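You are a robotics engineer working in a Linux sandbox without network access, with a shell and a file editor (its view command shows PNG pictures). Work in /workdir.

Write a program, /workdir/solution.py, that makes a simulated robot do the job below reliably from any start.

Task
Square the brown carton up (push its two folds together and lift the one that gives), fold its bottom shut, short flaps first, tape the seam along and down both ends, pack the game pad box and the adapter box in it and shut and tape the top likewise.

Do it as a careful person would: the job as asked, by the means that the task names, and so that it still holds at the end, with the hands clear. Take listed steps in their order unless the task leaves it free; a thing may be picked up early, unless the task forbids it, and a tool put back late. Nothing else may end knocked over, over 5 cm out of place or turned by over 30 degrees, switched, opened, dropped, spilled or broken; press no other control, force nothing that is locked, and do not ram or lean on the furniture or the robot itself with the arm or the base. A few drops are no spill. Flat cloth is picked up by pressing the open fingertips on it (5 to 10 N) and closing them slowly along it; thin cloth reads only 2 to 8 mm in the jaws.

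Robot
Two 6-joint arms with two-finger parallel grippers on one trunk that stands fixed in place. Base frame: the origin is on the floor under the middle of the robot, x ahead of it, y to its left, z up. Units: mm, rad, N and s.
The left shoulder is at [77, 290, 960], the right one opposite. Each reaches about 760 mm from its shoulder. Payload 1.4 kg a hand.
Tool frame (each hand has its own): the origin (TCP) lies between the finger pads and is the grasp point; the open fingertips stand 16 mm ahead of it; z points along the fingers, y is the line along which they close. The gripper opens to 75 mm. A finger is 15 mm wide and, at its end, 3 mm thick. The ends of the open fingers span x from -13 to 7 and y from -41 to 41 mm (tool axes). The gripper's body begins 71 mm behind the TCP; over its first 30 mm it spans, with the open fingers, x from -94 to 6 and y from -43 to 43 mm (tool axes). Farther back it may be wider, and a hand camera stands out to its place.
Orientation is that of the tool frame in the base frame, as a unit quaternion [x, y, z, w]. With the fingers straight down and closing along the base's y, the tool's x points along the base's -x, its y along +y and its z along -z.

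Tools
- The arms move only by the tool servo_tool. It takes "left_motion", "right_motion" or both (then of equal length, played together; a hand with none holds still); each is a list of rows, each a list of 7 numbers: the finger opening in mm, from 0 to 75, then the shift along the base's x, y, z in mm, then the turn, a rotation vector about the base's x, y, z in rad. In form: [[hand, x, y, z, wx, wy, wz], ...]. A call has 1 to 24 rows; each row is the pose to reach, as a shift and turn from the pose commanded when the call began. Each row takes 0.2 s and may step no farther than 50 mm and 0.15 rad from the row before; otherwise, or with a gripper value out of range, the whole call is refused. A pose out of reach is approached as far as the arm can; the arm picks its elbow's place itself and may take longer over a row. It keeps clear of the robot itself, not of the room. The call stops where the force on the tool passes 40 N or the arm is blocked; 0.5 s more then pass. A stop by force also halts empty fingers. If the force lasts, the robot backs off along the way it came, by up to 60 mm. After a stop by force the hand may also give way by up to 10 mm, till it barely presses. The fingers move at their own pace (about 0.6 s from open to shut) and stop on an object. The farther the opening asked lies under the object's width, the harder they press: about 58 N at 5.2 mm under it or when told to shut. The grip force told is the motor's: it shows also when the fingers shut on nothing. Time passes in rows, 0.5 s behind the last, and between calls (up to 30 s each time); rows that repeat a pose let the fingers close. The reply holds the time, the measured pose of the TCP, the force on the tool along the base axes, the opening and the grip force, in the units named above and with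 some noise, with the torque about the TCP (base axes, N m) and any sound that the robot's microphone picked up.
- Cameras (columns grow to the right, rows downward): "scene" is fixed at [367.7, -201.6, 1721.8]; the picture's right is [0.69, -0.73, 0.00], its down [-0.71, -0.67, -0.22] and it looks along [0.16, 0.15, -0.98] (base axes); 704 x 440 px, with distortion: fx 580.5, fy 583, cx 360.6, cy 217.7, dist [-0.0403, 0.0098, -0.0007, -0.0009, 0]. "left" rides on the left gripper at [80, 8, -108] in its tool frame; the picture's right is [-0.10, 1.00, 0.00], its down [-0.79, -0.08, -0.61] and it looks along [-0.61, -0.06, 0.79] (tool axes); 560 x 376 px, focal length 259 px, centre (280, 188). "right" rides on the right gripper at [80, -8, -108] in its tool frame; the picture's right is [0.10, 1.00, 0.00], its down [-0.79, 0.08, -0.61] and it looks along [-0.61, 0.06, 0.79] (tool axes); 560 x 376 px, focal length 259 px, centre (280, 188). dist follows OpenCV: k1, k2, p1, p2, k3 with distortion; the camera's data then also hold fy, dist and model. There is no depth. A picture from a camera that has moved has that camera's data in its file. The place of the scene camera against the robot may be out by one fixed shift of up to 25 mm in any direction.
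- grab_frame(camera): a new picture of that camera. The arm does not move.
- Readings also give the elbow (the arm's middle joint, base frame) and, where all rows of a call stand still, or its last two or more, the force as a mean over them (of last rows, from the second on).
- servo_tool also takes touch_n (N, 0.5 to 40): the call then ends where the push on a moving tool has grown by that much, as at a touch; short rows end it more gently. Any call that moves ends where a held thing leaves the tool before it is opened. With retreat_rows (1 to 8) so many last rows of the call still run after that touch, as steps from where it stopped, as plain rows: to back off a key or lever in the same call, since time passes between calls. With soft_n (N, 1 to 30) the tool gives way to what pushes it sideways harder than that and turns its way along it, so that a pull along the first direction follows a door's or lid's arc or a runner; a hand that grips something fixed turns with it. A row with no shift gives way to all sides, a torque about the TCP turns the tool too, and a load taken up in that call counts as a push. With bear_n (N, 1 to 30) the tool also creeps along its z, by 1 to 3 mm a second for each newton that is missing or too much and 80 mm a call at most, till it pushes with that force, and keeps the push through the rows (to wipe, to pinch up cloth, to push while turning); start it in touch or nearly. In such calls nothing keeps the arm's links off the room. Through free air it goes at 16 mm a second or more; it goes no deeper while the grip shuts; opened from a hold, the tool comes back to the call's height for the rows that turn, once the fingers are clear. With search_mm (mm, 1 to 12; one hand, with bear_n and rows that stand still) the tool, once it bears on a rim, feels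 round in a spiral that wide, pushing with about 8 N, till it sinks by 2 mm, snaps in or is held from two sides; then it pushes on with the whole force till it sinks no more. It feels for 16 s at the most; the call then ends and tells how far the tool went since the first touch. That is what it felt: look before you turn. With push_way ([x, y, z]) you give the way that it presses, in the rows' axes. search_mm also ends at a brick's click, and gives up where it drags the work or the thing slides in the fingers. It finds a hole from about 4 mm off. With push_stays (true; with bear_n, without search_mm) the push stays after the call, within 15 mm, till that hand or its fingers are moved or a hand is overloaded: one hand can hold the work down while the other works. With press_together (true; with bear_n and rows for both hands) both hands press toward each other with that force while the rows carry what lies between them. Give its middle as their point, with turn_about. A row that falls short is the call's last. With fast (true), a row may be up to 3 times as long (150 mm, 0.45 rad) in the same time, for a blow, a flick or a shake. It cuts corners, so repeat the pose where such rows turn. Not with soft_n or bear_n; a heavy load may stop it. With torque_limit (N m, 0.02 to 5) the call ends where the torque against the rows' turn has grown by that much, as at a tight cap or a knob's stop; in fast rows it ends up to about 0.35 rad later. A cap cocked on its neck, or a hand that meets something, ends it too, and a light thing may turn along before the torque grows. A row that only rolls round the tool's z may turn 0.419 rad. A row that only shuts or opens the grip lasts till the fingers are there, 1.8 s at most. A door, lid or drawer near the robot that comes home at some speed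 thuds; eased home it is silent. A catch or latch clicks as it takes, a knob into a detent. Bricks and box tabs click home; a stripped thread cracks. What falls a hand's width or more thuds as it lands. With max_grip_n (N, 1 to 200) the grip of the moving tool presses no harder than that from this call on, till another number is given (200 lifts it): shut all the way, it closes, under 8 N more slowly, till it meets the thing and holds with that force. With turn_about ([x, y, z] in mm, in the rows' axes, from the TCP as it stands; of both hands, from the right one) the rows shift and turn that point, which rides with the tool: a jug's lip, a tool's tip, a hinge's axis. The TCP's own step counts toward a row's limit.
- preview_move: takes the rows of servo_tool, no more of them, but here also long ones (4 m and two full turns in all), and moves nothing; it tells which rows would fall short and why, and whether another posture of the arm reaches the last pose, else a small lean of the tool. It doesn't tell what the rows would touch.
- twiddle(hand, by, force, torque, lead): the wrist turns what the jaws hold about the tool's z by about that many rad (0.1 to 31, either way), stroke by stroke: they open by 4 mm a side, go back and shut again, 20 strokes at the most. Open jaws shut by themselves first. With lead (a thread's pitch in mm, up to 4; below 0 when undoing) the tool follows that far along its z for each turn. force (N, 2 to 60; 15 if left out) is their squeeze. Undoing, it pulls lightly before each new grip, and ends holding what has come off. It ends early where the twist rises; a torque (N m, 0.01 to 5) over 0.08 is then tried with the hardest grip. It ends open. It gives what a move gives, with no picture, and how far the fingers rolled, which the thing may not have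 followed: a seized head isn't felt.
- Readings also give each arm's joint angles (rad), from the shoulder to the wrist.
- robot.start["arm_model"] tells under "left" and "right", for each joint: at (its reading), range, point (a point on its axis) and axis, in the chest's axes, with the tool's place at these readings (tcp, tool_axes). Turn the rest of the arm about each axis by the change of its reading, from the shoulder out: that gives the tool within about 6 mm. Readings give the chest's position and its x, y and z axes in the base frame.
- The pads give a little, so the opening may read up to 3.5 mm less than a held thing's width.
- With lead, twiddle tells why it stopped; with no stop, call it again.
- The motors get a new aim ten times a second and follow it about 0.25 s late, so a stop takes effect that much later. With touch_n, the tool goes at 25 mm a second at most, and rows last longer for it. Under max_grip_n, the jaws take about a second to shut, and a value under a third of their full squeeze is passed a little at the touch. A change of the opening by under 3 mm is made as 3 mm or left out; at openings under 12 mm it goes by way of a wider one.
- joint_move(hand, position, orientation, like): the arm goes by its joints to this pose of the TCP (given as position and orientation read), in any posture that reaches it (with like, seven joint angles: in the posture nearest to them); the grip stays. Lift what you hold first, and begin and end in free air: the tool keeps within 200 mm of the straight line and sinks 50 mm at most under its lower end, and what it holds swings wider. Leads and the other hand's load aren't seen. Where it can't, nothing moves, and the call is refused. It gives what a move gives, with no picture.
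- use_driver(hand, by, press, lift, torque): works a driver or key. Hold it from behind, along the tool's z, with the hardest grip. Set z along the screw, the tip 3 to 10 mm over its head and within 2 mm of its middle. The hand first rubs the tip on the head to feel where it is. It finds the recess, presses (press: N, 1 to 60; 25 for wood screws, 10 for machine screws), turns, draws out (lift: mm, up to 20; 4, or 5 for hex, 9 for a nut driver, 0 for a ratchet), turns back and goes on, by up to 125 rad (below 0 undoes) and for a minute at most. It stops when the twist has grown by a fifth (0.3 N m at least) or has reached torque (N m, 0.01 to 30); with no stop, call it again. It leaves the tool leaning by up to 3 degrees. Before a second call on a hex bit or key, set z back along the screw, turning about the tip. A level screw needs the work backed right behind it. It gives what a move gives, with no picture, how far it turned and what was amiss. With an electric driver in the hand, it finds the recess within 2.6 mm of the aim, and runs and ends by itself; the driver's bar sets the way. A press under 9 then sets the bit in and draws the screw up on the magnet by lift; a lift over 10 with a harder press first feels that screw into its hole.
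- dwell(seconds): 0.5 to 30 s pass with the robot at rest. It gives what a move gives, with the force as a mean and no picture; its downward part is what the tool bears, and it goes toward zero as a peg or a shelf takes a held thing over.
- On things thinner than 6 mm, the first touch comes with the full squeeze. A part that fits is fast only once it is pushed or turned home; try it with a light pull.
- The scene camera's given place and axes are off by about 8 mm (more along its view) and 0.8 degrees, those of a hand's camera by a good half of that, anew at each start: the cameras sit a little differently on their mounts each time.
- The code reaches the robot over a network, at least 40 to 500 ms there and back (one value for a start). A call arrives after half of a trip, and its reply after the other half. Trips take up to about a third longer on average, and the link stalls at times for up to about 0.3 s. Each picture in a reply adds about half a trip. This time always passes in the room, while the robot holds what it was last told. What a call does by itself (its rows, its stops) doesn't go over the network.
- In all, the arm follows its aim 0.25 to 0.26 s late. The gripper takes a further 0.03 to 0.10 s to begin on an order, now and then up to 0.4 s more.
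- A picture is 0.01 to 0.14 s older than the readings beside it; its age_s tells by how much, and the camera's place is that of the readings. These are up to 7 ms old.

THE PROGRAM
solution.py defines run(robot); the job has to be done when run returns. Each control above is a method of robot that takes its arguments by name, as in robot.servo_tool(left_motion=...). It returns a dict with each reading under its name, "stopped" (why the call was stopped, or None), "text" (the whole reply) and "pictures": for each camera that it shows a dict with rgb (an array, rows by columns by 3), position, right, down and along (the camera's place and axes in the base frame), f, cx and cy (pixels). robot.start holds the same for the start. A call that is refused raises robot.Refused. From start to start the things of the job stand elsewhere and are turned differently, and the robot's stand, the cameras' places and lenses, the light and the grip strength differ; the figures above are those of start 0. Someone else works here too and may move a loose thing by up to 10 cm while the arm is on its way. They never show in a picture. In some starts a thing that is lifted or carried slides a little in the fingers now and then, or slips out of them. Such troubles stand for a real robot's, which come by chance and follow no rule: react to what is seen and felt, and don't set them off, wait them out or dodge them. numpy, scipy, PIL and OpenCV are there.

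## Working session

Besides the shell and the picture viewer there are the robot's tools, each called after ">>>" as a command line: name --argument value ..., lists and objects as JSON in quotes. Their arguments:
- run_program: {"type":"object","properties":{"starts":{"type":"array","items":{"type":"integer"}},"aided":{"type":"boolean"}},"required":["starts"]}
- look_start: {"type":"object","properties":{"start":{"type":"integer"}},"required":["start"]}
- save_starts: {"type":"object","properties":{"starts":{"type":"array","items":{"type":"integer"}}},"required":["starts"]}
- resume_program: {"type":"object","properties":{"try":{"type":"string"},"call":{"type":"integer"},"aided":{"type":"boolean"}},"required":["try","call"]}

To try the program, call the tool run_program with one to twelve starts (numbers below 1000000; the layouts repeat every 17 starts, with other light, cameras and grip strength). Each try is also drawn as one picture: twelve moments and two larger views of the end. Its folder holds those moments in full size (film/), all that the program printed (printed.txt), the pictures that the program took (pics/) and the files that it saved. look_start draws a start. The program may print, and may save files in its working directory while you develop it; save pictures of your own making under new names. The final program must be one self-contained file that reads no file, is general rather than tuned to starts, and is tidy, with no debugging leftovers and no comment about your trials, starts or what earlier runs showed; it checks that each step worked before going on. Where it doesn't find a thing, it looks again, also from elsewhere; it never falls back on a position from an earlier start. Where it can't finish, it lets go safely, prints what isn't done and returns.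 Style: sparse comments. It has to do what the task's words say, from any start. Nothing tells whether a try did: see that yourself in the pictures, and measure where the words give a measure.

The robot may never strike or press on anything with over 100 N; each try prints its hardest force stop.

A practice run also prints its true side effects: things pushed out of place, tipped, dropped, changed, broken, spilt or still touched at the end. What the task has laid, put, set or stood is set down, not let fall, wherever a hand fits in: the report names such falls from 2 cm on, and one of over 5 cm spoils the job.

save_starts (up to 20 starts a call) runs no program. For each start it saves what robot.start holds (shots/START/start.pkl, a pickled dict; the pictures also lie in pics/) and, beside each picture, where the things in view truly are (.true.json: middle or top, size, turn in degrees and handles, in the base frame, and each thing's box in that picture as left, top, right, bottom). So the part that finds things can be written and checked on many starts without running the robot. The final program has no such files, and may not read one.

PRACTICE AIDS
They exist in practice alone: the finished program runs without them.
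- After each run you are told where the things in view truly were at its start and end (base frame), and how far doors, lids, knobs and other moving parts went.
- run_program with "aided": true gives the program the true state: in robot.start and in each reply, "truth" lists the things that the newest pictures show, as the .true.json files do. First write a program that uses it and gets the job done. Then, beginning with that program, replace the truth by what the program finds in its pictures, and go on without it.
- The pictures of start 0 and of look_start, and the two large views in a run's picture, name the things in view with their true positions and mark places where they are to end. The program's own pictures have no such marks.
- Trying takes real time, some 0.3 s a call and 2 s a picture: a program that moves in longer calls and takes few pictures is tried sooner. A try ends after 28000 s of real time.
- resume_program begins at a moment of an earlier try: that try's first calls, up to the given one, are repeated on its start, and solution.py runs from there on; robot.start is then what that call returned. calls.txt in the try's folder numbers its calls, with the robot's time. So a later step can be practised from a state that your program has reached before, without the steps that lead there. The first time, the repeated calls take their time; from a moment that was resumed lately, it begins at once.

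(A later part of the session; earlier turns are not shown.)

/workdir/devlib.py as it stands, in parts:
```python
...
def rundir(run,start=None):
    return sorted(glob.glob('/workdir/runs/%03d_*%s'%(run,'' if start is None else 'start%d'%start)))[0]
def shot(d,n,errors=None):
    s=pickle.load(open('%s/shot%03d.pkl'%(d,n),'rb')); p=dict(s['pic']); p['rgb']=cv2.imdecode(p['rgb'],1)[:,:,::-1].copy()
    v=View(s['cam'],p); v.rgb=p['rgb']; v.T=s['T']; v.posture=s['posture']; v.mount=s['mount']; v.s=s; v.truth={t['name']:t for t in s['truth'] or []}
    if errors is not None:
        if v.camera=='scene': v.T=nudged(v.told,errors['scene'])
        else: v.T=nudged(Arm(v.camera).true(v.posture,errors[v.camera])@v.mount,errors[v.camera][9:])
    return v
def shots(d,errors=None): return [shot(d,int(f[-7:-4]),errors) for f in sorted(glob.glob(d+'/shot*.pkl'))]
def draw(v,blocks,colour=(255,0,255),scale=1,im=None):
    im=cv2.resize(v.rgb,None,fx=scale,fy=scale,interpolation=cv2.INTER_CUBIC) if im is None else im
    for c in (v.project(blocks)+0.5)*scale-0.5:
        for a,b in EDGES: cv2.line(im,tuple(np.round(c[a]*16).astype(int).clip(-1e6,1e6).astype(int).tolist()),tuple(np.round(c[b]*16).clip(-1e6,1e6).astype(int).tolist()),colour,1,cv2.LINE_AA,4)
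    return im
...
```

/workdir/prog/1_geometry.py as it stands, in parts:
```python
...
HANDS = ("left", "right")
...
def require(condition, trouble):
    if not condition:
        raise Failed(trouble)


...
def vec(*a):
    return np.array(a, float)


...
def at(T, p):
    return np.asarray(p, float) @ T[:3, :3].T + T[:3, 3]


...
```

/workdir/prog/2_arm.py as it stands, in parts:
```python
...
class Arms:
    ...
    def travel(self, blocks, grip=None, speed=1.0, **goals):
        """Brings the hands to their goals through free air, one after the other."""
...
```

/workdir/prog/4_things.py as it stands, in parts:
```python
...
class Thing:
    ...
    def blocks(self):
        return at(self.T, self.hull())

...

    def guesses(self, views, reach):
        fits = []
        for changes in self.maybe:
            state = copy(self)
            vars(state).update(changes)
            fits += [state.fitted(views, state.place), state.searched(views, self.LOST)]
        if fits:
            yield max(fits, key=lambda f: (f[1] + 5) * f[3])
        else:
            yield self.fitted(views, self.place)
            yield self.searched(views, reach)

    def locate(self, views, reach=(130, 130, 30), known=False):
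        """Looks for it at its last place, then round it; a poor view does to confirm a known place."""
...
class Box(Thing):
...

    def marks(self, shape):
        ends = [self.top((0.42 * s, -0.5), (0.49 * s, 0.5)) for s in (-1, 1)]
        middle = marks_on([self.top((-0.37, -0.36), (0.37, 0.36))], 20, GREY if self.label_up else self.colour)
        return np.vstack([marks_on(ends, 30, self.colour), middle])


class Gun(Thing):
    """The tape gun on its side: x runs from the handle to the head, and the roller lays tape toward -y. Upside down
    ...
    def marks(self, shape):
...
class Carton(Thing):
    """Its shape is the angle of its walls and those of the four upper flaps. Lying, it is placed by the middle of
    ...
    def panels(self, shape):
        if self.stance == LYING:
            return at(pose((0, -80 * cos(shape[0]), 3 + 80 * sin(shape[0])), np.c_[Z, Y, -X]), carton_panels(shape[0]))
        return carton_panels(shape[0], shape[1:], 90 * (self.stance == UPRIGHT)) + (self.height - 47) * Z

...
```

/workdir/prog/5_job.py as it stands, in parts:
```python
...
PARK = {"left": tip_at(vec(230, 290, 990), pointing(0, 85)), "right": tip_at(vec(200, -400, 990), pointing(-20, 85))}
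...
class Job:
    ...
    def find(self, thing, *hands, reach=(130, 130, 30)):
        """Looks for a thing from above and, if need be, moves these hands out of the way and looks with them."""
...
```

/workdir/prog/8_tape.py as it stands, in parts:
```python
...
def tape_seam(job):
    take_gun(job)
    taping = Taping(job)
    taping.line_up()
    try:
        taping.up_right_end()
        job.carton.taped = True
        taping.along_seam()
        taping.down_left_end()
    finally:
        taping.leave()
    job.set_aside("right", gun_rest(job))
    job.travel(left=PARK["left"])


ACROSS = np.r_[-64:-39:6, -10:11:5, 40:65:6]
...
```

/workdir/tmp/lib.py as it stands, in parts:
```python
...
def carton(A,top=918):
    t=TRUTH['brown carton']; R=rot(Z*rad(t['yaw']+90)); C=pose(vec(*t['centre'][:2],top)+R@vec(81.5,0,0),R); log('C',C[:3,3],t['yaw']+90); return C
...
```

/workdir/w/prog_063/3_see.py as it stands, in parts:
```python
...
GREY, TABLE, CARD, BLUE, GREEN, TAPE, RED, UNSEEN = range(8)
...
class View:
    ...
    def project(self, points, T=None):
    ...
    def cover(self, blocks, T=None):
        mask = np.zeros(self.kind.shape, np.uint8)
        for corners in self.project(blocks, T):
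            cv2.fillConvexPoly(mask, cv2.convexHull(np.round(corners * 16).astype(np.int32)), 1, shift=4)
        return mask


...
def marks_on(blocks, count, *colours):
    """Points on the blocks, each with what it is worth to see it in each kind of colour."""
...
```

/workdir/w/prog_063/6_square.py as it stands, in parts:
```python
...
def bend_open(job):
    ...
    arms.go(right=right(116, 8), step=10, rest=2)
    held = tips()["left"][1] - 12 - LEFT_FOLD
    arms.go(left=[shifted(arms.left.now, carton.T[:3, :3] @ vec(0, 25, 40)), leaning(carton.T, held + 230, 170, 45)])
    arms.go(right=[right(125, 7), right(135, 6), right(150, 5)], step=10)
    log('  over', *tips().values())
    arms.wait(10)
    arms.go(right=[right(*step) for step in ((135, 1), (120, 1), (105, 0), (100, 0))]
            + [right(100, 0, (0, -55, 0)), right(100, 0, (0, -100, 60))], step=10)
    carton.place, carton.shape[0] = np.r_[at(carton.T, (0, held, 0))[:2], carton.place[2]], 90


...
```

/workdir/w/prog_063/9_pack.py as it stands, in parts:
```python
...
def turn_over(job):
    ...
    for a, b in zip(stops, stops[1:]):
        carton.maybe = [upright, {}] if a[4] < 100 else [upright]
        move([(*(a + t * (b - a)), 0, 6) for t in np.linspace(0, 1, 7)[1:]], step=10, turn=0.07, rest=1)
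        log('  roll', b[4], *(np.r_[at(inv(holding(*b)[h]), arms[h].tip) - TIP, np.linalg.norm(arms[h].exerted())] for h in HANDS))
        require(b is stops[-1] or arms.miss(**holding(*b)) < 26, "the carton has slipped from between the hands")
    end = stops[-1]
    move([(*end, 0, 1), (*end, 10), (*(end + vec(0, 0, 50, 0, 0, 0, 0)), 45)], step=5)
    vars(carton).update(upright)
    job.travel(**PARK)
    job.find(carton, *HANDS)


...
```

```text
truly, at the start (base frame, mm): brown carton middle [440.0, -67.0, 742.0], turned -92.0 degrees; game pad box middle [469.0, 110.0, 760.0], turned -77.0 degrees; brown carton inside top [396.0, -66.0, 823.0], turned -92.0 degrees; adapter box middle [440.0, 219.0, 765.0], turned -79.0 degrees; brown carton left bottom flap middle [354.0, -34.0, 748.0], turned to 0.0 degrees (shut 90.0, open 0.0); brown carton front bottom flap middle [349.0, -64.0, 742.0], turned to 0.0 degrees (shut 90.0, open 0.0); brown carton back bottom flap middle [344.0, -224.0, 751.0], turned to 0.0 degrees (shut 90.0, open 0.0); brown carton left wall middle [441.0, -37.0, 748.0], turned to 2.0 degrees (shut 90.0, open 0.0); brown carton back wall middle [435.0, -227.0, 751.0], turned to 178.0 degrees (shut 90.0, open 0.0); brown carton left top flap middle [528.0, -40.0, 748.0], turned to 0.0 degrees (shut 90.0, open 0.0); brown carton front top flap middle [531.0, -70.0, 742.0], turned to 0.0 degrees (shut 90.0, open 0.0); brown carton back top flap middle [527.0, -230.0, 751.0], turned to 0.0 degrees (shut 90.0, open 0.0)
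truly, at the end (base frame, mm): brown carton middle [485.0, -5.0, 792.0], turned -30.0 degrees; red tape gun middle [436.0, -518.0, 769.0], turned -21.0 degrees; brown carton back wall middle [408.0, -149.0, 792.0], turned to 92.4 degrees (shut 90.0, open 0.0); brown carton left wall middle [350.0, -21.0, 792.0], turned to 87.6 degrees (shut 90.0, open 0.0); brown carton back top flap middle [428.0, -114.0, 843.0], turned to 90.2 degrees (shut 90.0, open 0.0); brown carton left top flap middle [386.0, -40.0, 839.0], turned to 90.0 degrees (shut 90.0, open 0.0); brown carton front top flap middle [464.0, -40.0, 843.0], turned to 90.3 degrees (shut 90.0, open 0.0)
truly, parts that move: brown carton left bottom flap turns from 90 (shut) to 0 (open) degrees: 0 at the start, -0.3 to 152.1 on the way, 89.7 at the end; brown carton front bottom flap turns from 90 (shut) to 0 (open) degrees: 0 at the start, -2.5 to 90.4 on the way, 90 at the end; brown carton back bottom flap turns from 90 (shut) to 0 (open) degrees: 0 at the start, -6 to 90.4 on the way, 90 at the end; brown carton left wall turns from 90 (shut) to 0 (open) degrees: 2 at the start, 2 to 135 on the way, 87.6 at the end; brown carton back wall turns from 90 (shut) to 0 (open) degrees: 178 at the start, 45 to 178 on the way, 92.4 at the end; brown carton left top flap turns from 90 (shut) to 0 (open) degrees: 0 at the start, 0 to 107.6 on the way, 90 at the end; brown carton front top flap turns from 90 (shut) to 0 (open) degrees: 0 at the start, 0 to 90.3 on the way, 90.3 at the end; brown carton back top flap turns from 90 (shut) to 0 (open) degrees: 0 at the start, -3.7 to 90.3 on the way, 90.2 at the end
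Trying to square: the walls do not stand square.
Trying to square: the walls do not stand square.
Trying to square: the walls do not stand square.

start 114: the program ran to its end; ended at 990 s after 502 calls; force stops 0; side effects: none; picture: runs/064_start114/film.png
truly, at the start (base frame, mm): brown carton middle [410.0, -13.0, 742.0], turned -101.0 degrees; game pad box middle [417.0, 156.0, 760.0], turned -94.0 degrees; brown carton inside top [366.0, -5.0, 823.0], turned -101.0 degrees; adapter box middle [393.0, 308.0, 765.0], turned -97.0 degrees; red tape gun middle [383.0, -457.0, 769.0], turned 15.0 degrees; brown carton left bottom flap middle [329.0, 33.0, 748.0], turned to 0.0 degrees (shut 90.0, open 0.0); brown carton left wall middle [415.0, 16.0, 748.0], turned to 2.0 degrees (shut 90.0, open 0.0); brown carton front bottom flap middle [320.0, 4.0, 742.0], turned to 0.0 degrees (shut 90.0, open 0.0); brown carton right bottom flap middle [288.0, -184.0, 745.0], turned to -0.0 degrees (shut 90.0, open 0.0); brown carton right wall middle [374.0, -200.0, 745.0], turned to 2.0 degrees (shut 90.0, open 0.0); brown carton left top flap middle [501.0, 0.0, 748.0], turned to 0.0 degrees (shut 90.0, open 0.0); brown carton back wall middle [380.0, -170.0, 751.0], turned to 178.0 degrees (shut 90.0, open 0.0); brown carton back bottom flap middle [290.0, -153.0, 751.0], turned to 0.0 degrees (shut 90.0, open 0.0); brown carton front top flap middle [500.0, -30.0, 742.0], turned to 0.0 degrees (shut 90.0, open 0.0); brown carton back top flap middle [470.0, -187.0, 751.0], turned to 0.0 degrees (shut 90.0, open 0.0)
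truly, at the end (base frame, mm): brown carton middle [461.0, -10.0, 792.0], turned -31.0 degrees; red tape gun middle [381.0, -459.0, 769.0], turned 15.0 degrees; brown carton back wall middle [382.0, -153.0, 792.0], turned to 92.4 degrees (shut 90.0, open 0.0); brown carton back top flap middle [403.0, -118.0, 843.0], turned to 90.2 degrees (shut 90.0, open 0.0); brown carton left wall middle [326.0, -23.0, 792.0], turned to 87.6 degrees (shut 90.0, open 0.0); brown carton left top flap middle [361.0, -43.0, 839.0], turned to 90.0 degrees (shut 90.0, open 0.0); brown carton front top flap middle [440.0, -44.0, 843.0], turned to 90.3 degrees (shut 90.0, open 0.0); brown carton right top flap middle [481.0, -119.0, 838.0], turned to 91.6 degrees (shut 90.0, open 0.0)
truly, parts that move: brown carton left bottom flap turns from 90 (shut) to 0 (open) degrees: 0 at the start, -0.1 to 152 on the way, 89.7 at the end; brown carton left wall turns from 90 (shut) to 0 (open) degrees: 2 at the start, 2 to 135 on the way, 87.6 at the end; brown carton front bottom flap turns from 90 (shut) to 0 (open) degrees: 0 at the start, -2.3 to 90.3 on the way, 90 at the end; brown carton right bottom flap turns from 90 (shut) to 0 (open) degrees: -0 at the start, -0 to 151.8 on the way, 89.7 at the end; brown carton right wall turns from 90 (shut) to 0 (open) degrees: 2 at the start, 2 to 135 on the way, 87.6 at the end; brown carton left top flap turns from 90 (shut) to 0 (open) degrees: 0 at the start, 0 to 109.4 on the way, 90 at the end; brown carton back wall turns from 90 (shut) to 0 (open) degrees: 178 at the start, 45 to 178 on the way, 92.4 at the end; brown carton back bottom flap turns from 90 (shut) to 0 (open) degrees: 0 at the start, -5.3 to 90.4 on the way, 90 at the end

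start 115: the program ran to its end; ended at 974 s after 505 calls; force stops 0; side effects: none; picture: runs/064_start115/film.png
truly, at the start (base frame, mm): brown carton middle [447.0, -14.0, 742.0], turned -74.0 degrees; game pad box middle [410.0, 184.0, 760.0], turned -104.0 degrees; brown carton inside top [404.0, -27.0, 823.0], turned -74.0 degrees; adapter box middle [473.0, 278.0, 765.0], turned -94.0 degrees; brown carton left bottom flap middle [355.0, -10.0, 748.0], turned to 0.0 degrees (shut 90.0, open 0.0); brown carton front bottom flap middle [359.0, -40.0, 742.0], turned to 0.0 degrees (shut 90.0, open 0.0); brown carton back bottom flap middle [404.0, -193.0, 751.0], turned to 0.0 degrees (shut 90.0, open 0.0); brown carton left wall middle [439.0, 15.0, 748.0], turned to 2.0 degrees (shut 90.0, open 0.0); brown carton left top flap middle [523.0, 39.0, 748.0], turned to 0.0 degrees (shut 90.0, open 0.0); brown carton back wall middle [492.0, -168.0, 751.0], turned to 178.0 degrees (shut 90.0, open 0.0); brown carton front top flap middle [535.0, 11.0, 742.0], turned to 0.0 degrees (shut 90.0, open 0.0); brown carton back top flap middle [579.0, -143.0, 751.0], turned to 0.0 degrees (shut 90.0, open 0.0)
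truly, at the end (base frame, mm): brown carton middle [495.0, -9.0, 792.0], turned -31.0 degrees; red tape gun middle [441.0, -435.0, 769.0], turned -8.0 degrees; brown carton back wall middle [417.0, -153.0, 792.0], turned to 92.4 degrees (shut 90.0, open 0.0); brown carton left wall middle [360.0, -24.0, 792.0], turned to 87.6 degrees (shut 90.0, open 0.0); brown carton back top flap middle [438.0, -118.0, 843.0], turned to 90.2 degrees (shut 90.0, open 0.0); brown carton left top flap middle [396.0, -43.0, 839.0], turned to 90.0 degrees (shut 90.0, open 0.0)
truly, parts that move: brown carton left bottom flap turns from 90 (shut) to 0 (open) degrees: 0 at the start, -0.1 to 152 on the way, 89.7 at the end; brown carton front bottom flap turns from 90 (shut) to 0 (open) degrees: 0 at the start, -2.5 to 90.3 on the way, 90 at the end; brown carton back bottom flap turns from 90 (shut) to 0 (open) degrees: 0 at the start, -6 to 90.4 on the way, 90 at the end; brown carton left wall turns from 90 (shut) to 0 (open) degrees: 2 at the start, 2 to 135 on the way, 87.6 at the end; brown carton left top flap turns from 90 (shut) to 0 (open) degrees: 0 at the start, 0 to 112.1 on the way, 90 at the end; brown carton back wall turns from 90 (shut) to 0 (open) degrees: 178 at the start, 45 to 178 on the way, 92.4 at the end; brown carton front top flap turns from 90 (shut) to 0 (open) degrees: 0 at the start, -0.3 to 90.3 on the way, 90.3 at the end; brown carton back top flap turns from 90 (shut) to 0 (open) degrees: 0 at the start, -3.4 to 90.3 on the way, 90.2 at the end
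Trying to square: the walls do not stand square.

start 116: the program ran to its end; ended at 1019 s after 461 calls; force stops 0; side effects: none; picture: runs/064_start116/film.png
truly, at the start (base frame, mm): brown carton middle [440.0, -85.0, 742.0], turned -90.0 degrees; game pad box middle [450.0, 125.0, 760.0], turned -90.0 degrees; brown carton inside top [395.0, -85.0, 823.0], turned -90.0 degrees; adapter box middle [450.0, 220.0, 765.0], turned -90.0 degrees; brown carton front bottom flap middle [349.0, -85.0, 742.0], turned to 0.0 degrees (shut 90.0, open 0.0); brown carton left bottom flap middle [353.0, -55.0, 748.0], turned to 0.0 degrees (shut 90.0, open 0.0); brown carton back bottom flap middle [349.0, -245.0, 751.0], turned to 0.0 degrees (shut 90.0, open 0.0); brown carton left wall middle [440.0, -55.0, 748.0], turned to 2.0 degrees (shut 90.0, open 0.0); brown carton back wall middle [440.0, -245.0, 751.0], turned to 178.0 degrees (shut 90.0, open 0.0); brown carton left top flap middle [527.0, -55.0, 748.0], turned to 0.0 degrees (shut 90.0, open 0.0); brown carton front top flap middle [531.0, -85.0, 742.0], turned to 0.0 degrees (shut 90.0, open 0.0); brown carton back top flap middle [531.0, -245.0, 751.0], turned to 0.0 degrees (shut 90.0, open 0.0); red tape gun middle [460.0, -495.0, 769.0], turned 0.0 degrees
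truly, at the end (base frame, mm): brown carton middle [488.0, -2.0, 792.0], turned -31.0 degrees; red tape gun middle [453.0, -493.0, 769.0], turned 0.0 degrees; brown carton left wall middle [353.0, -16.0, 792.0], turned to 87.6 degrees (shut 90.0, open 0.0); brown carton back wall middle [410.0, -145.0, 792.0], turned to 92.4 degrees (shut 90.0, open 0.0); brown carton left top flap middle [389.0, -36.0, 839.0], turned to 90.0 degrees (shut 90.0, open 0.0); brown carton back top flap middle [431.0, -110.0, 843.0], turned to 90.2 degrees (shut 90.0, open 0.0); brown carton front top flap middle [467.0, -37.0, 843.0], turned to 90.3 degrees (shut 90.0, open 0.0); brown carton left bottom flap middle [389.0, -36.0, 745.0], turned to 89.7 degrees (shut 90.0, open 0.0)
truly, parts that move: brown carton front bottom flap turns from 90 (shut) to 0 (open) degrees: 0 at the start, -2.7 to 90.4 on the way, 90 at the end; brown carton left bottom flap turns from 90 (shut) to 0 (open) degrees: 0 at the start, -0.1 to 152.4 on the way, 89.7 at the end; brown carton back bottom flap turns from 90 (shut) to 0 (open) degrees: 0 at the start, -5.9 to 90.4 on the way, 90 at the end; brown carton left wall turns from 90 (shut) to 0 (open) degrees: 2 at the start, 2 to 135 on the way, 87.6 at the end; brown carton back wall turns from 90 (shut) to 0 (open) degrees: 178 at the start, 45 to 178 on the way, 92.4 at the end; brown carton left top flap turns from 90 (shut) to 0 (open) degrees: 0 at the start, 0 to 108.6 on the way, 90 at the end; brown carton front top flap turns from 90 (shut) to 0 (open) degrees: 0 at the start, -0.1 to 90.3 on the way, 90.3 at the end; brown carton back top flap turns from 90 (shut) to 0 (open) degrees: 0 at the start, -4.4 to 90.3 on the way, 90.2 at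 the end

start 117: the program ran to its end; ended at 1073 s after 488 calls; force stops 0; side effects: none; picture: runs/064_start117/film.png
truly, at the start (base frame, mm): brown carton middle [440.0, -85.0, 742.0], turned -90.0 degrees; game pad box middle [450.0, 125.0, 760.0], turned -90.0 degrees; brown carton inside top [395.0, -85.0, 823.0], turned -90.0 degrees; adapter box middle [450.0, 220.0, 765.0], turned -90.0 degrees; brown carton front bottom flap middle [349.0, -85.0, 742.0], turned to 0.0 degrees (shut 90.0, open 0.0); brown carton left bottom flap middle [353.0, -55.0, 748.0], turned to 0.0 degrees (shut 90.0, open 0.0); brown carton back bottom flap middle [349.0, -245.0, 751.0], turned to 0.0 degrees (shut 90.0, open 0.0); brown carton left wall middle [440.0, -55.0, 748.0], turned to 2.0 degrees (shut 90.0, open 0.0); brown carton back wall middle [440.0, -245.0, 751.0], turned to 178.0 degrees (shut 90.0, open 0.0); brown carton left top flap middle [527.0, -55.0, 748.0], turned to 0.0 degrees (shut 90.0, open 0.0); brown carton front top flap middle [531.0, -85.0, 742.0], turned to 0.0 degrees (shut 90.0, open 0.0); brown carton back top flap middle [531.0, -245.0, 751.0], turned to 0.0 degrees (shut 90.0, open 0.0)
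truly, at the end (base frame, mm): brown carton middle [411.0, -154.0, 871.0], turned -32.0 degrees; game pad box middle [450.0, 125.0, 760.0], turned -90.0 degrees; brown carton inside top [455.0, -85.0, 916.0], turned -32.0 degrees; adapter box middle [450.0, 220.0, 765.0], turned -90.0 degrees; red tape gun middle [441.0, -503.0, 769.0], turned 56.0 degrees; brown carton left wall middle [363.0, -27.0, 871.0], turned to 87.6 degrees (shut 90.0, open 0.0); brown carton front bottom flap middle [433.0, -120.0, 922.0], turned to 90.3 degrees (shut 90.0, open 0.0); brown carton left bottom flap middle [397.0, -50.0, 917.0], turned to 91.7 degrees (shut 90.0, open 0.0); brown carton front top flap middle [412.0, -153.0, 780.0], turned to 2.1 degrees (shut 90.0, open 0.0); brown carton left top flap middle [363.0, -27.0, 784.0], turned to 0.7 degrees (shut 90.0, open 0.0); brown carton right bottom flap middle [519.0, -123.0, 917.0], turned to 91.8 degrees (shut 90.0, open 0.0); brown carton back wall middle [504.0, -19.0, 871.0], turned to 92.4 degrees (shut 90.0, open 0.0); brown carton back bottom flap middle [482.0, -54.0, 922.0], turned to 90.3 degrees (shut 90.0, open 0.0)
truly, parts that move: brown carton front bottom flap turns from 90 (shut) to 0 (open) degrees: 0 at the start, -2.9 to 90.3 on the way, 90.3 at the end; brown carton left bottom flap turns from 90 (shut) to 0 (open) degrees: 0 at the start, -0.1 to 151.8 on the way, 91.7 at the end; brown carton back bottom flap turns from 90 (shut) to 0 (open) degrees: 0 at the start, -6 to 90.4 on the way, 90.3 at the end; brown carton left wall turns from 90 (shut) to 0 (open) degrees: 2 at the start, 2 to 135 on the way, 87.6 at the end; brown carton back wall turns from 90 (shut) to 0 (open) degrees: 178 at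 the start, 45 to 178 on the way, 92.4 at the end; brown carton left top flap turns from 90 (shut) to 0 (open) degrees: 0 at the start, 0 to 2.2 on the way, 0.7 at the end; brown carton front top flap turns from 90 (shut) to 0 (open) degrees: 0 at the start, 0 to 3.6 on the way, 2.1 at the end; brown carton back top flap turns from 90 (shut) to 0 (open) degrees: 0 at the start, -0.2 to 8.4 on the way, 1.1 at the end
Trying to seal: a hand has fallen short of its goal.
Trying to seal: a hand has fallen short of its goal.
Trying to seal: the left hand does not reach that far.
Trying to seal: the left hand does not reach that far.
Trying to seal: the left hand does not reach that far.

start 118: the program ran to its end; ended at 987 s after 458 calls; force stops 0; side effects: none; picture: runs/064_start118/film.png
truly, at the start (base frame, mm): brown carton middle [440.0, -85.0, 742.0], turned -90.0 degrees; game pad box middle [450.0, 125.0, 760.0], turned -90.0 degrees; brown carton inside top [395.0, -85.0, 823.0], turned -90.0 degrees; adapter box middle [450.0, 220.0, 765.0], turned -90.0 degrees; brown carton front bottom flap middle [349.0, -85.0, 742.0], turned to 0.0 degrees (shut 90.0, open 0.0); brown carton left bottom flap middle [353.0, -55.0, 748.0], turned to 0.0 degrees (shut 90.0, open 0.0); brown carton back bottom flap middle [349.0, -245.0, 751.0], turned to 0.0 degrees (shut 90.0, open 0.0); brown carton left wall middle [440.0, -55.0, 748.0], turned to 2.0 degrees (shut 90.0, open 0.0); brown carton back wall middle [440.0, -245.0, 751.0], turned to 178.0 degrees (shut 90.0, open 0.0); brown carton left top flap middle [527.0, -55.0, 748.0], turned to 0.0 degrees (shut 90.0, open 0.0); brown carton front top flap middle [531.0, -85.0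, 742.0], turned to 0.0 degrees (shut 90.0, open 0.0); brown carton back top flap middle [531.0, -245.0, 751.0], turned to 0.0 degrees (shut 90.0, open 0.0); red tape gun middle [460.0, -494.0, 769.0], turned 0.0 degrees
truly, at the end (base frame, mm): brown carton middle [488.0, -5.0, 792.0], turned -30.0 degrees; red tape gun middle [457.0, -497.0, 769.0], turned 0.0 degrees; brown carton back wall middle [412.0, -150.0, 792.0], turned to 92.4 degrees (shut 90.0, open 0.0); brown carton left wall middle [353.0, -22.0, 792.0], turned to 87.6 degrees (shut 90.0, open 0.0); brown carton left top flap middle [389.0, -40.0, 839.0], turned to 90.0 degrees (shut 90.0, open 0.0); brown carton back top flap middle [432.0, -114.0, 843.0], turned to 90.2 degrees (shut 90.0, open 0.0); brown carton front top flap middle [468.0, -40.0, 843.0], turned to 90.3 degrees (shut 90.0, open 0.0); brown carton left bottom flap middle [389.0, -40.0, 745.0], turned to 89.7 degrees (shut 90.0, open 0.0)
truly, parts that move: brown carton front bottom flap turns from 90 (shut) to 0 (open) degrees: 0 at the start, -2.6 to 90.3 on the way, 90 at the end; brown carton left bottom flap turns from 90 (shut) to 0 (open) degrees: 0 at the start, -0.1 to 151.9 on the way, 89.7 at the end; brown carton back bottom flap turns from 90 (shut) to 0 (open) degrees: 0 at the start, -5.6 to 90.4 on the way, 90 at the end; brown carton left wall turns from 90 (shut) to 0 (open) degrees: 2 at the start, 2 to 135 on the way, 87.6 at the end; brown carton back wall turns from 90 (shut) to 0 (open) degrees: 178 at the start, 45 to 178 on the way, 92.4 at the end; brown carton left top flap turns from 90 (shut) to 0 (open) degrees: 0 at the start, 0 to 110.6 on the way, 90 at the end; brown carton front top flap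 turns from 90 (shut) to 0 (open) degrees: 0 at the start, 0 to 90.3 on the way, 90.3 at the end; brown carton back top flap turns from 90 (shut) to 0 (open) degrees: 0 at the start, -4.1 to 90.3 on the way, 90.2 at the end

start 119: the program ran to its end; ended at 1054 s after 494 calls; force stops 0; side effects: none; picture: runs/064_start119/film.png
truly, at the start (base frame, mm): brown carton middle [490.0, -85.0, 742.0], turned -90.0 degrees; game pad box middle [500.0, 125.0, 760.0], turned -90.0 degrees; brown carton inside top [445.0, -85.0, 823.0], turned -90.0 degrees; adapter box middle [500.0, 220.0, 765.0], turned -90.0 degrees; brown carton front bottom flap middle [399.0, -85.0, 742.0], turned to 0.0 degrees (shut 90.0, open 0.0); brown carton left bottom flap middle [403.0, -55.0, 748.0], turned to 0.0 degrees (shut 90.0, open 0.0); brown carton back bottom flap middle [399.0, -245.0, 751.0], turned to 0.0 degrees (shut 90.0, open 0.0); brown carton left wall middle [490.0, -55.0, 748.0], turned to 2.0 degrees (shut 90.0, open 0.0); brown carton back wall middle [490.0, -245.0, 751.0], turned to 178.0 degrees (shut 90.0, open 0.0); brown carton left top flap middle [577.0, -55.0, 748.0], turned to 0.0 degrees (shut 90.0, open 0.0); brown carton front top flap middle [581.0, -85.0, 742.0], turned to 0.0 degrees (shut 90.0, open 0.0); brown carton back top flap middle [581.0, -245.0, 751.0], turned to 0.0 degrees (shut 90.0, open 0.0)
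truly, at the end (base frame, mm): brown carton middle [461.0, -12.0, 792.0], turned -30.0 degrees; brown carton back wall middle [384.0, -156.0, 792.0], turned to 92.4 degrees (shut 90.0, open 0.0); brown carton left wall middle [326.0, -27.0, 792.0], turned to 87.6 degrees (shut 90.0, open 0.0); brown carton back top flap middle [405.0, -121.0, 843.0], turned to 90.2 degrees (shut 90.0, open 0.0); brown carton left top flap middle [362.0, -46.0, 839.0], turned to 90.0 degrees (shut 90.0, open 0.0); red tape gun middle [509.0, -497.0, 769.0], turned 1.0 degrees; brown carton front top flap middle [441.0, -47.0, 843.0], turned to 90.3 degrees (shut 90.0, open 0.0); brown carton right top flap middle [483.0, -121.0, 838.0], turned to 92.0 degrees (shut 90.0, open 0.0)
truly, parts that move: brown carton front bottom flap turns from 90 (shut) to 0 (open) degrees: 0 at the start, -2.7 to 90.4 on the way, 90 at the end; brown carton left bottom flap turns from 90 (shut) to 0 (open) degrees: 0 at the start, -0.1 to 152.5 on the way, 89.7 at the end; brown carton back bottom flap turns from 90 (shut) to 0 (open) degrees: 0 at the start, -6.4 to 90.4 on the way, 90 at the end; brown carton left wall turns from 90 (shut) to 0 (open) degrees: 2 at the start, 2 to 135 on the way, 87.6 at the end; brown carton back wall turns from 90 (shut) to 0 (open) degrees: 178 at the start, 45 to 178 on the way, 92.4 at the end; brown carton left top flap turns from 90 (shut) to 0 (open) degrees: 0 at the start, 0 to 111.2 on the way, 90 at the end; brown carton front top flap turns from 90 (shut) to 0 (open) degrees: 0 at the start, 0 to 90.3 on the way, 90.3 at the end; brown carton back top flap turns from 90 (shut) to 0 (open) degrees: 0 at the start, -3.9 to 90.3 on the way, 90.2 at the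 end

start 120: the program ran to its end; ended at 1156 s after 565 calls; force stops 0; side effects: none; picture: runs/064_start120/film.png
truly, at the start (base frame, mm): game pad box middle [502.0, 101.0, 760.0], turned -109.0 degrees; brown carton inside top [437.0, -74.0, 823.0], turned -104.0 degrees; adapter box middle [533.0, 203.0, 765.0], turned -94.0 degrees; brown carton back bottom flap middle [353.0, -218.0, 751.0], turned to 0.0 degrees (shut 90.0, open 0.0); brown carton front bottom flap middle [391.0, -63.0, 742.0], turned to 0.0 degrees (shut 90.0, open 0.0); brown carton left bottom flap middle [402.0, -34.0, 748.0], turned to 0.0 degrees (shut 90.0, open 0.0); brown carton back wall middle [442.0, -240.0, 751.0], turned to 178.0 degrees (shut 90.0, open 0.0); brown carton left wall middle [487.0, -55.0, 748.0], turned to 2.0 degrees (shut 90.0, open 0.0); brown carton back top flap middle [531.0, -261.0, 751.0], turned to 0.0 degrees (shut 90.0, open 0.0); brown carton front top flap middle [569.0, -106.0, 742.0], turned to 0.0 degrees (shut 90.0, open 0.0); brown carton left top flap middle [572.0, -76.0, 748.0], turned to 0.0 degrees (shut 90.0, open 0.0)
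truly, at the end (base frame, mm): brown carton middle [476.0, -13.0, 792.0], turned -31.0 degrees; brown carton back wall middle [396.0, -156.0, 792.0], turned to 92.4 degrees (shut 90.0, open 0.0); brown carton left wall middle [341.0, -26.0, 792.0], turned to 87.6 degrees (shut 90.0, open 0.0); brown carton back top flap middle [418.0, -121.0, 843.0], turned to 90.2 degrees (shut 90.0, open 0.0); brown carton left top flap middle [376.0, -46.0, 839.0], turned to 90.0 degrees (shut 90.0, open 0.0); red tape gun middle [501.0, -482.0, 769.0], turned 15.0 degrees; brown carton front top flap middle [455.0, -48.0, 843.0], turned to 90.3 degrees (shut 90.0, open 0.0); brown carton right top flap middle [496.0, -123.0, 838.0], turned to 92.2 degrees (shut 90.0, open 0.0); brown carton left bottom flap middle [376.0, -46.0, 745.0], turned to 89.7 degrees (shut 90.0, open 0.0)
truly, parts that move: brown carton back bottom flap turns from 90 (shut) to 0 (open) degrees: 0 at the start, -6.5 to 90.4 on the way, 90 at the end; brown carton front bottom flap turns from 90 (shut) to 0 (open) degrees: 0 at the start, -2.8 to 90.3 on the way, 90 at the end; brown carton left bottom flap turns from 90 (shut) to 0 (open) degrees: 0 at the start, -0.1 to 152.1 on the way, 89.7 at the end; brown carton back wall turns from 90 (shut) to 0 (open) degrees: 178 at the start, 45 to 178 on the way, 92.4 at the end; brown carton left wall turns from 90 (shut) to 0 (open) degrees: 2 at the start, 2 to 135 on the way, 87.6 at the end; brown carton back top flap turns from 90 (shut) to 0 (open) degrees: 0 at the start, -3.8 to 90.3 on the way, 90.2 at the end; brown carton front top flap turns from 90 (shut) to 0 (open) degrees: 0 at the start, -0.2 to 90.3 on the way, 90.3 at the end; brown carton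 left top flap turns from 90 (shut) to 0 (open) degrees: 0 at the start, 0 to 109.4 on the way, 90 at the end
Trying to seal2: the carton does not stay in its place.

start 121: the program ran to its end; ended at 455 s after 229 calls; force stops 0; side effects: none; picture: runs/064_start121/film.png
truly, at the start (base frame, mm): brown carton middle [281.0, -117.0, 742.0], turned -57.0 degrees; game pad box middle [389.0, 94.0, 760.0], turned -101.0 degrees; brown carton inside top [243.0, -141.0, 823.0], turned -57.0 degrees; adapter box middle [331.0, 220.0, 765.0], turned -74.0 degrees; brown carton left wall middle [264.0, -92.0, 748.0], turned to 2.0 degrees (shut 90.0, open 0.0); brown carton left bottom flap middle [191.0, -139.0, 748.0], turned to 0.0 degrees (shut 90.0, open 0.0); brown carton front bottom flap middle [204.0, -166.0, 742.0], turned to 0.0 degrees (shut 90.0, open 0.0); brown carton left top flap middle [338.0, -44.0, 748.0], turned to 0.0 degrees (shut 90.0, open 0.0); brown carton back wall middle [367.0, -251.0, 751.0], turned to 178.0 degrees (shut 90.0, open 0.0); brown carton back bottom flap middle [291.0, -301.0, 751.0], turned to 0.0 degrees (shut 90.0, open 0.0); brown carton front top flap middle [357.0, -67.0, 742.0], turned to 0.0 degrees (shut 90.0, open 0.0); brown carton back top flap middle [444.0, -202.0, 751.0], turned to 0.0 degrees (shut 90.0, open 0.0); red tape gun middle [332.0, -498.0, 769.0], turned 5.0 degrees
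truly, at the end (base frame, mm): brown carton middle [398.0, -172.0, 742.0], turned -100.0 degrees; game pad box middle [380.0, -28.0, 760.0], turned -100.0 degrees; brown carton inside top [354.0, -164.0, 823.0], turned -100.0 degrees; adapter box middle [331.0, 220.0, 765.0], turned -74.0 degrees; brown carton back bottom flap middle [281.0, -310.0, 780.0], turned to -0.0 degrees (shut 90.0, open 0.0); brown carton right bottom flap middle [279.0, -343.0, 759.0], turned to -0.0 degrees (shut 90.0, open 0.0); brown carton back wall middle [371.0, -326.0, 780.0], turned to 167.8 degrees (shut 90.0, open 0.0); red tape gun middle [331.0, -504.0, 769.0], turned 3.0 degrees; brown carton back top flap middle [461.0, -341.0, 780.0], turned to 0.0 degrees (shut 90.0, open 0.0); brown carton front bottom flap middle [308.0, -156.0, 742.0], turned to 0.2 degrees (shut 90.0, open 0.0); brown carton left bottom flap middle [317.0, -125.0, 763.0], turned to -0.1 degrees (shut 90.0, open 0.0); brown carton left wall middle [403.0, -140.0, 763.0], turned to 12.2 degrees (shut 90.0, open 0.0); brown carton front top flap middle [488.0, -187.0, 742.0], turned to 0.0 degrees (shut 90.0, open 0.0)
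truly, parts that move: brown carton left wall turns from 90 (shut) to 0 (open) degrees: 2 at the start, 2 to 135 on the way, 12.2 at the end; brown carton left bottom flap turns from 90 (shut) to 0 (open) degrees: 0 at the start, -0.1 to 0 on the way, -0.1 at the end; brown carton front bottom flap turns from 90 (shut) to 0 (open) degrees: 0 at the start, 0 to 1.3 on the way, 0.2 at the end; brown carton left top flap turns from 90 (shut) to 0 (open) degrees: 0 at the start, 0 to 2.4 on the way, 0.2 at the end; brown carton back wall turns from 90 (shut) to 0 (open) degrees: 178 at the start, 45 to 178 on the way, 167.8 at the end; brown carton back bottom flap turns from 90 (shut) to 0 (open) degrees: 0 at the start, 0 to 1.3 on the way, -0 at the end; brown carton front top flap turns from 90 (shut) to 0 (open) degrees: 0 at the start, 0 to 0.1 on the way, 0 at the end; brown carton back top flap turns from 90 (shut) to 0 (open) degrees: 0 at the start, -0.1 to 0 on the way, 0 at the end
Trying to square: the walls do not stand square.
Trying to square: the carton has been moved.
Trying to square: the fold does not lift.
Trying to square: the fold does not lift.
Trying to square: the fold does not lift.
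```

```bash
cd /workdir; for s in 112 113 115 121; do echo "#### $s"; awk '/^== square/{p=1} /^== stand/{p=0} p' runs/064_start$s/log.txt | grep -v -E "easiest|confirm|recentre|withdrawn|FAILED" | cut -c1-165 | awk '/PRINT/{n++} n<1 || (n==1 && /PRINT/)' | tail -16; done
```

```text
#### 112
   locate carton ['scene'] [ 424.1 -175.8   -3.8   80.8    0.     0.     0.     0. ] shown 0.49 bare 0.13 unsure [ 1.2 12.   0.9] 52
   locate carton ['scene'] [431.5 -91.3  -5.4  74.5   0.    0.    0.    0. ] shown 0.59 bare 0.05 unsure [1.4 8.1 0.7] 67
   locate carton ['scene'] [ 423.9 -175.6   -3.7   25.     0.     0.     0.     0. ] shown 0.33 bare 0.29 unsure [ 1.2 12.   1. ] 32
   locate carton ['scene'] [434.1 -75.9  -5.9  68.7   0.    0.    0.    0. ] shown 0.57 bare 0.15 unsure [1.3 6.5 0.6] 70
   locate carton ['scene'] [ 423.9 -175.6   -3.7    2.     0.     0.     0.     0. ] shown 0.3 bare 0.3 unsure [ 1.2 12.   1. ] 32
   locate carton ['scene'] [463.6 -52.2 -19.5   2.    0.    0.    0.    0. ] shown 0.57 bare 0.16 unsure [9.3 2.9 3.5] 10
  #34 lW=92.6 rW=92.6
   locate carton ['left', 'scene'] [ 424.5 -175.6   -3.2   85.8    0.     0.     0.     0. ] shown 0.64 bare 0.12 unsure [ 0.9 12.   0.5] 67
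   locate carton ['left', 'scene'] [ 448.4 -184.5   47.6   88.9    0.     0.     0.     0. ] shown 0.71 bare 0.09 unsure [8.5 8.  1.1] 13
   locate carton ['left', 'scene'] [ 423.4 -179.8   -3.9   55.8    0.     0.     0.     0. ] shown 0.71 bare 0.18 unsure [1.1 3.9 1.1] 34
   locate carton ['left', 'scene'] [444.2 -76.5 -13.1  55.    0.    0.    0.    0. ] shown 0.55 bare 0.03 unsure [1.3 1.5 0.6] 48
   locate carton ['left', 'scene'] [ 423.6 -177.8   -3.9   29.7    0.     0.     0.     0. ] shown 0.73 bare 0.16 unsure [0.9 8.5 0.9] 32
   locate carton ['left', 'scene'] [469.2 -87.1 -27.   35.4   0.    0.    0.    0. ] shown 0.64 bare 0.05 unsure [1.4 1.9 0.7] 23
   locate carton ['left', 'scene'] [ 426.  -142.1   -4.2   -1.7    0.     0.     0.     0. ] shown 0.84 bare 0.1 unsure [0.7 1.1 0.6] 71
   locate carton ['left', 'scene'] [476.  -79.2 -26.4   2.    0.    0.    0.    0. ] shown 0.69 bare 0.07 unsure [2.2 2.5 0.9] 13
PRINT 85 Trying to square: the walls do not stand square.
#### 113
  #36 lW=2
folds [  0.  108.5  -2.8] [   0.  -271.6   -2.7]
  arc (15, 18) [  2.4 111.8  -5.7] [  -1.6 -268.9   31.9]
  arc (55, 4) [ -3.4 110.5  -1.3] [   0.9 -203.6  124.5]
  arc (115, 4) [-2.7 36.6 10. ] [  -0.7 -115.3  130.7]
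  over [ -2.9 143.3 166.9] [ -0.6 -76.  105.7]
  #37 lW=92.6 [437, -152, 742] y-93.0 t0
   locate carton ['scene'] [ 426.8 -177.2   -2.9   91.4    0.     0.     0.     0. ] shown 0.62 bare 0.02 unsure [ 0.7 12.   0.3] 129
   locate carton ['scene'] [ 428.2 -150.9   -2.9   91.5    0.     0.     0.     0. ] shown 0.71 bare 0.0 unsure [0.3 1.4 0.2] 191
   locate carton ['scene'] [ 426.9 -177.4   -2.9   83.4    0.     0.     0.     0. ] shown 0.6 bare 0.01 unsure [ 0.7 12.   0.4] 132
   locate carton ['scene'] [ 430.7 -104.1   -2.9   75.     0.     0.     0.     0. ] shown 0.82 bare 0.01 unsure [0.3 0.8 0.2] 195
   locate carton ['scene'] [ 426.4 -177.1   -2.8   24.5    0.     0.     0.     0. ] shown 0.47 bare 0.24 unsure [ 0.7 12.   0.5] 58
   locate carton ['scene'] [ 430.7 -103.9   -2.9   73.9    0.     0.     0.     0. ] shown 0.83 bare 0.0 unsure [0.3 0.8 0.2] 178
   locate carton ['scene'] [ 426.3 -177.1   -2.8    2.     0.     0.     0.     0. ] shown 0.46 bare 0.25 unsure [ 0.8 12.   0.5] 54
   locate carton ['scene'] [430.4 -98.4  -2.9   1.9   0.    0.    0.    0. ] shown 0.69 bare 0.01 unsure [0.5 0.6 0.3] 128
PRINT 101 Trying to square: the walls do not stand square.
#### 115
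   locate carton ['scene'] [ 443.2 -174.7   -2.2   80.3    0.     0.     0.     0. ] shown 0.58 bare 0.02 unsure [ 0.6 12.   0.5] 81
   locate carton ['scene'] [ 445.7 -113.1   -2.3   79.8    0.     0.     0.     0. ] shown 0.81 bare 0.0 unsure [0.6 8.1 0.3] 149
   locate carton ['scene'] [ 441.2 -174.4   -1.8   23.1    0.     0.     0.     0. ] shown 0.47 bare 0.13 unsure [ 0.7 12.   0.6] 50
   locate carton ['scene'] [444.2 -97.8  -1.9  27.1   0.    0.    0.    0. ] shown 0.7 bare 0.02 unsure [0.5 1.2 0.3] 99
   locate carton ['scene'] [ 441.  -174.5   -2.1    2.     0.     0.     0.     0. ] shown 0.47 bare 0.09 unsure [ 0.7 12.   0.5] 52
   locate carton ['scene'] [444.  -94.6  -2.2   1.9   0.    0.    0.    0. ] shown 0.69 bare 0.04 unsure [0.5 0.6 0.3] 129
  #34 lW=92.6
   locate carton ['left', 'scene'] [ 442.8 -182.6   -2.4  104.     0.     0.     0.     0. ] shown 0.73 bare 0.01 unsure [0.4 5.2 0.4] 122
   locate carton ['left', 'scene'] [ 444.1 -144.9   -2.2   91.     0.     0.     0.     0. ] shown 0.69 bare 0.01 unsure [0.3 0.6 0.3] 143
   locate carton ['left', 'scene'] [ 443.1 -174.9   -2.1   75.4    0.     0.     0.     0. ] shown 0.69 bare 0.05 unsure [ 0.6 12.   0.6] 93
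   locate carton ['left', 'scene'] [ 447.2 -100.1   -2.7   74.3    0.     0.     0.     0. ] shown 0.67 bare 0.02 unsure [0.5 1.1 0.3] 162
   locate carton ['left', 'scene'] [ 441.2 -171.5   -1.9   17.7    0.     0.     0.     0. ] shown 0.83 bare 0.05 unsure [0.6 9.6 0.5] 65
   locate carton ['left', 'scene'] [ 442.3 -143.8   -1.8   25.7    0.     0.     0.     0. ] shown 0.81 bare 0.04 unsure [0.5 2.2 0.4] 79
   locate carton ['left', 'scene'] [ 441.  -174.5   -2.     2.     0.     0.     0.     0. ] shown 0.84 bare 0.04 unsure [ 0.7 12.   0.5] 54
   locate carton ['left', 'scene'] [ 442.2 -139.8   -2.1    2.     0.     0.     0.     0. ] shown 0.85 bare 0.05 unsure [0.5 0.7 0.4] 93
PRINT 85 Trying to square: the walls do not stand square.
#### 121
  #36 lW=2
folds [  0.  113.1   0.8] [   0.  -276.7   -5. ]
  arc (15, 18) [  2.7 117.7  -2.3] [  -2.5 -274.1   30.7]
  arc (55, 4) [ -3.6 115.5   2. ] [   0.6 -209.8  121.4]
  arc (115, 4) [-3.  88.2 15.3] [  0.1 -73.7 130.1]
  over [ -4.2 195.2 165.7] [ -1.6 -33.7 106.8]
  #37 lW=92.7
   locate carton ['scene'] [ 387.1 -162.7   -2.    96.6    0.     0.     0.     0. ] shown 0.64 bare 0.0 unsure [1.2 9.4 0.7] 53
   locate carton ['scene'] [ 388.1 -145.8   -2.1   90.4    0.     0.     0.     0. ] shown 0.65 bare 0.0 unsure [1.1 7.3 0.7] 56
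   locate carton ['scene'] [ 387.2 -172.    -1.7   55.     0.     0.     0.     0. ] shown 0.52 bare 0.17 unsure [ 1.6 12.   1.6] 22
   locate carton ['scene'] [389.5 -98.1  -1.7  60.2   0.    0.    0.    0. ] shown 0.71 bare 0.02 unsure [1.1 1.5 0.9] 50
   locate carton ['scene'] [ 387.2 -172.    -1.7   25.     0.     0.     0.     0. ] shown 0.45 bare 0.29 unsure [ 1.6 12.   1.6] 22
   locate carton ['scene'] [389.8 -96.8  -2.   29.8   0.    0.    0.    0. ] shown 0.65 bare 0.06 unsure [1.1 1.7 0.9] 48
   locate carton ['scene'] [ 387.2 -172.    -1.7    2.     0.     0.     0.     0. ] shown 0.42 bare 0.31 unsure [ 1.6 12.   1.6] 22
   locate carton ['scene'] [389.7 -93.1  -1.9   1.7   0.    0.    0.    0. ] shown 0.64 bare 0.09 unsure [1.1 1.1 0.6] 67
PRINT 102 Trying to square: the walls do not stand square.
```

```bash
cd /workdir; ./p <<'E'
out=[]
for s,n in ((112,32),(113,37),(115,32),(121,37)):
    d=rundir(64,s); V=[shot(d,k) for k in range(n-2,n+3)]
    v=next(v for v in V if v.camera=='scene' and v.s['state']['carton']['shape'][0]==90)
    c=Carton((0,0,0)); vars(c).update(v.s['state']['carton']); im=draw(v,c.blocks()); p=v.project(c.blocks().mean((0,1))[None])[0].astype(int)
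    im=cv2.copyMakeBorder(im,200,200,200,200,0); out.append(im[p[1]+50:p[1]+350,p[0]+50:p[0]+350])
cv2.imwrite('tmp/a.png',np.hstack(out)[:,:,::-1])
E
```

```text
(no output)
```

View /workdir/tmp/a.png

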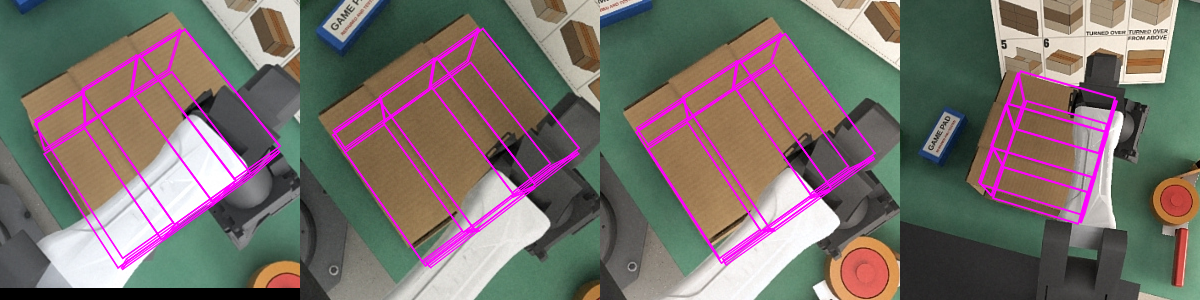

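```bash
cd /workdir; ./ed <<'E'
sub('4','''        if fits:
            yield max(fits, key=lambda f: (f[1] + 5) * f[3])''','''        if fits:
            yield max(fits, key=lambda f: f[0].merit(views, f[1], f[3]))''')
sub('4','''    def guesses(self, views, reach):''','''    def merit(self, views, matches, shown):
        return (matches + 5) * shown

    def guesses(self, views, reach):''')
sub('4','''    def marks(self, shape):
        return marks_on(self.panels(shape), 200, CARD, TAPE)''','''    def marks(self, shape):
        return marks_on(self.panels(shape), 200, CARD, TAPE)

    def merit(self, views, matches, shown):
        """How much card and how little table its outline takes in."""
        counts = sum(np.bincount(view.kind[view.cover(self.blocks()) > 0], minlength=8) for view in views)
        return matches >= 20, counts[CARD] + counts[TAPE] - 3 * counts[TABLE]''')
sub('6','''at(carton.T, (0, held, 0))[:2]''','''at(carton.T, (0, held + 22, 0))[:2]''')
sub('6','''        job.travel(left=PARK["left"])
        job.find(job.carton, "left")
    require(abs(job.carton.shape[0] - 90)''','''        job.travel(**PARK)
        job.find(job.carton, *HANDS)
    require(abs(job.carton.shape[0] - 90)''')
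E
./p <<'E' | grep -v locate
L=log
for s in (112,113,115,121):
    d=rundir(64,s); V=shots(d); n=0; last=-9
    for i,v in enumerate(V):
        w=[t['now'] for k,t in v.truth.items() if k.endswith(('left wall','right wall')) and 'now' in t]
        parked=all(np.linalg.norm(v.s['now'][h][:3,3]-PARK[h][:3,3])<40 for h in HANDS)
        if v.camera=='scene' and w and w[0]>6 and v.s['state']['carton']['stance']==0 and (parked or n==0) and n<5:
            n+=1; c=Carton((0,0,0)); vars(c).update(v.s['state']['carton']); c.place=c.place+(0,22*(n==1),0)
            c.maybe=[{"shape": vec(angle, 0, 0, 0, 0), "doubt": vec(doubt, 0.1, 0.1, 0.1, 0.1)} for angle, doubt in ((90, 15), (55, 15), (25, 15), (2, 2))]
            ok=c.locate([v]); t=v.truth.get('brown carton'); L(s,i,parked,ok,c.place,c.shape[0],'true',w[0],t and t['centre'])
E
```

```text
112 32 False False [ 426.4 -153.8   -2.2] 90.0 true 92.6 None
112 38 True True [ 425.9 -143.1   -3.8] 91.46 true 92.6 [422.0, -143.0, 742.0]
112 49 True False [499.5 -92.   -4.6] -0.98 true 82.7 None
112 62 True True [ 444.2 -135.4   -3.1] 57.75 true 57.5 [440.0, -135.0, 742.0]
112 69 True True [445.1 -93.8  -2.5] 18.33 true 17.5 None
113 37 False True [ 428.2 -150.9   -3. ] 91.54 true 92.6 [437.0, -152.0, 742.0]
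113 41 True False [ 430.7 -104.1   -2.9] 74.95 true 92.6 [437.0, -152.0, 742.0]
113 48 True False [ 430.3 -113.4   -6.7] 74.14 true 92.7 [433.0, -161.0, 742.0]
113 55 True False [ 427.7 -112.1   -9.5] 73.27 true 92.7 [428.0, -160.0, 742.0]
115 32 False True [ 444.  -147.3   -2.3] 91.93 true 92.6 [445.0, -147.0, 742.0]
115 38 True True [ 444.  -146.8   -2.3] 91.7 true 92.6 [445.0, -147.0, 742.0]
121 37 False False [ 393.1 -150.2   -1.8] 90.0 true 92.7 None
121 41 True True [ 388.  -151.4   -1.8] 92.37 true 92.7 [397.0, -156.0, 742.0]
121 51 True True [ 388.7 -168.7   -1.2] 68.63 true 67.5 [398.0, -173.0, 742.0]
121 67 True True [411.2 -37.8  -5.6] 14.2 true 12.9 [422.0, -42.0, 742.0]
121 73 True True [ 393.6 -119.    -6.4] 14.6 true 13.7 [403.0, -124.0, 742.0]
```

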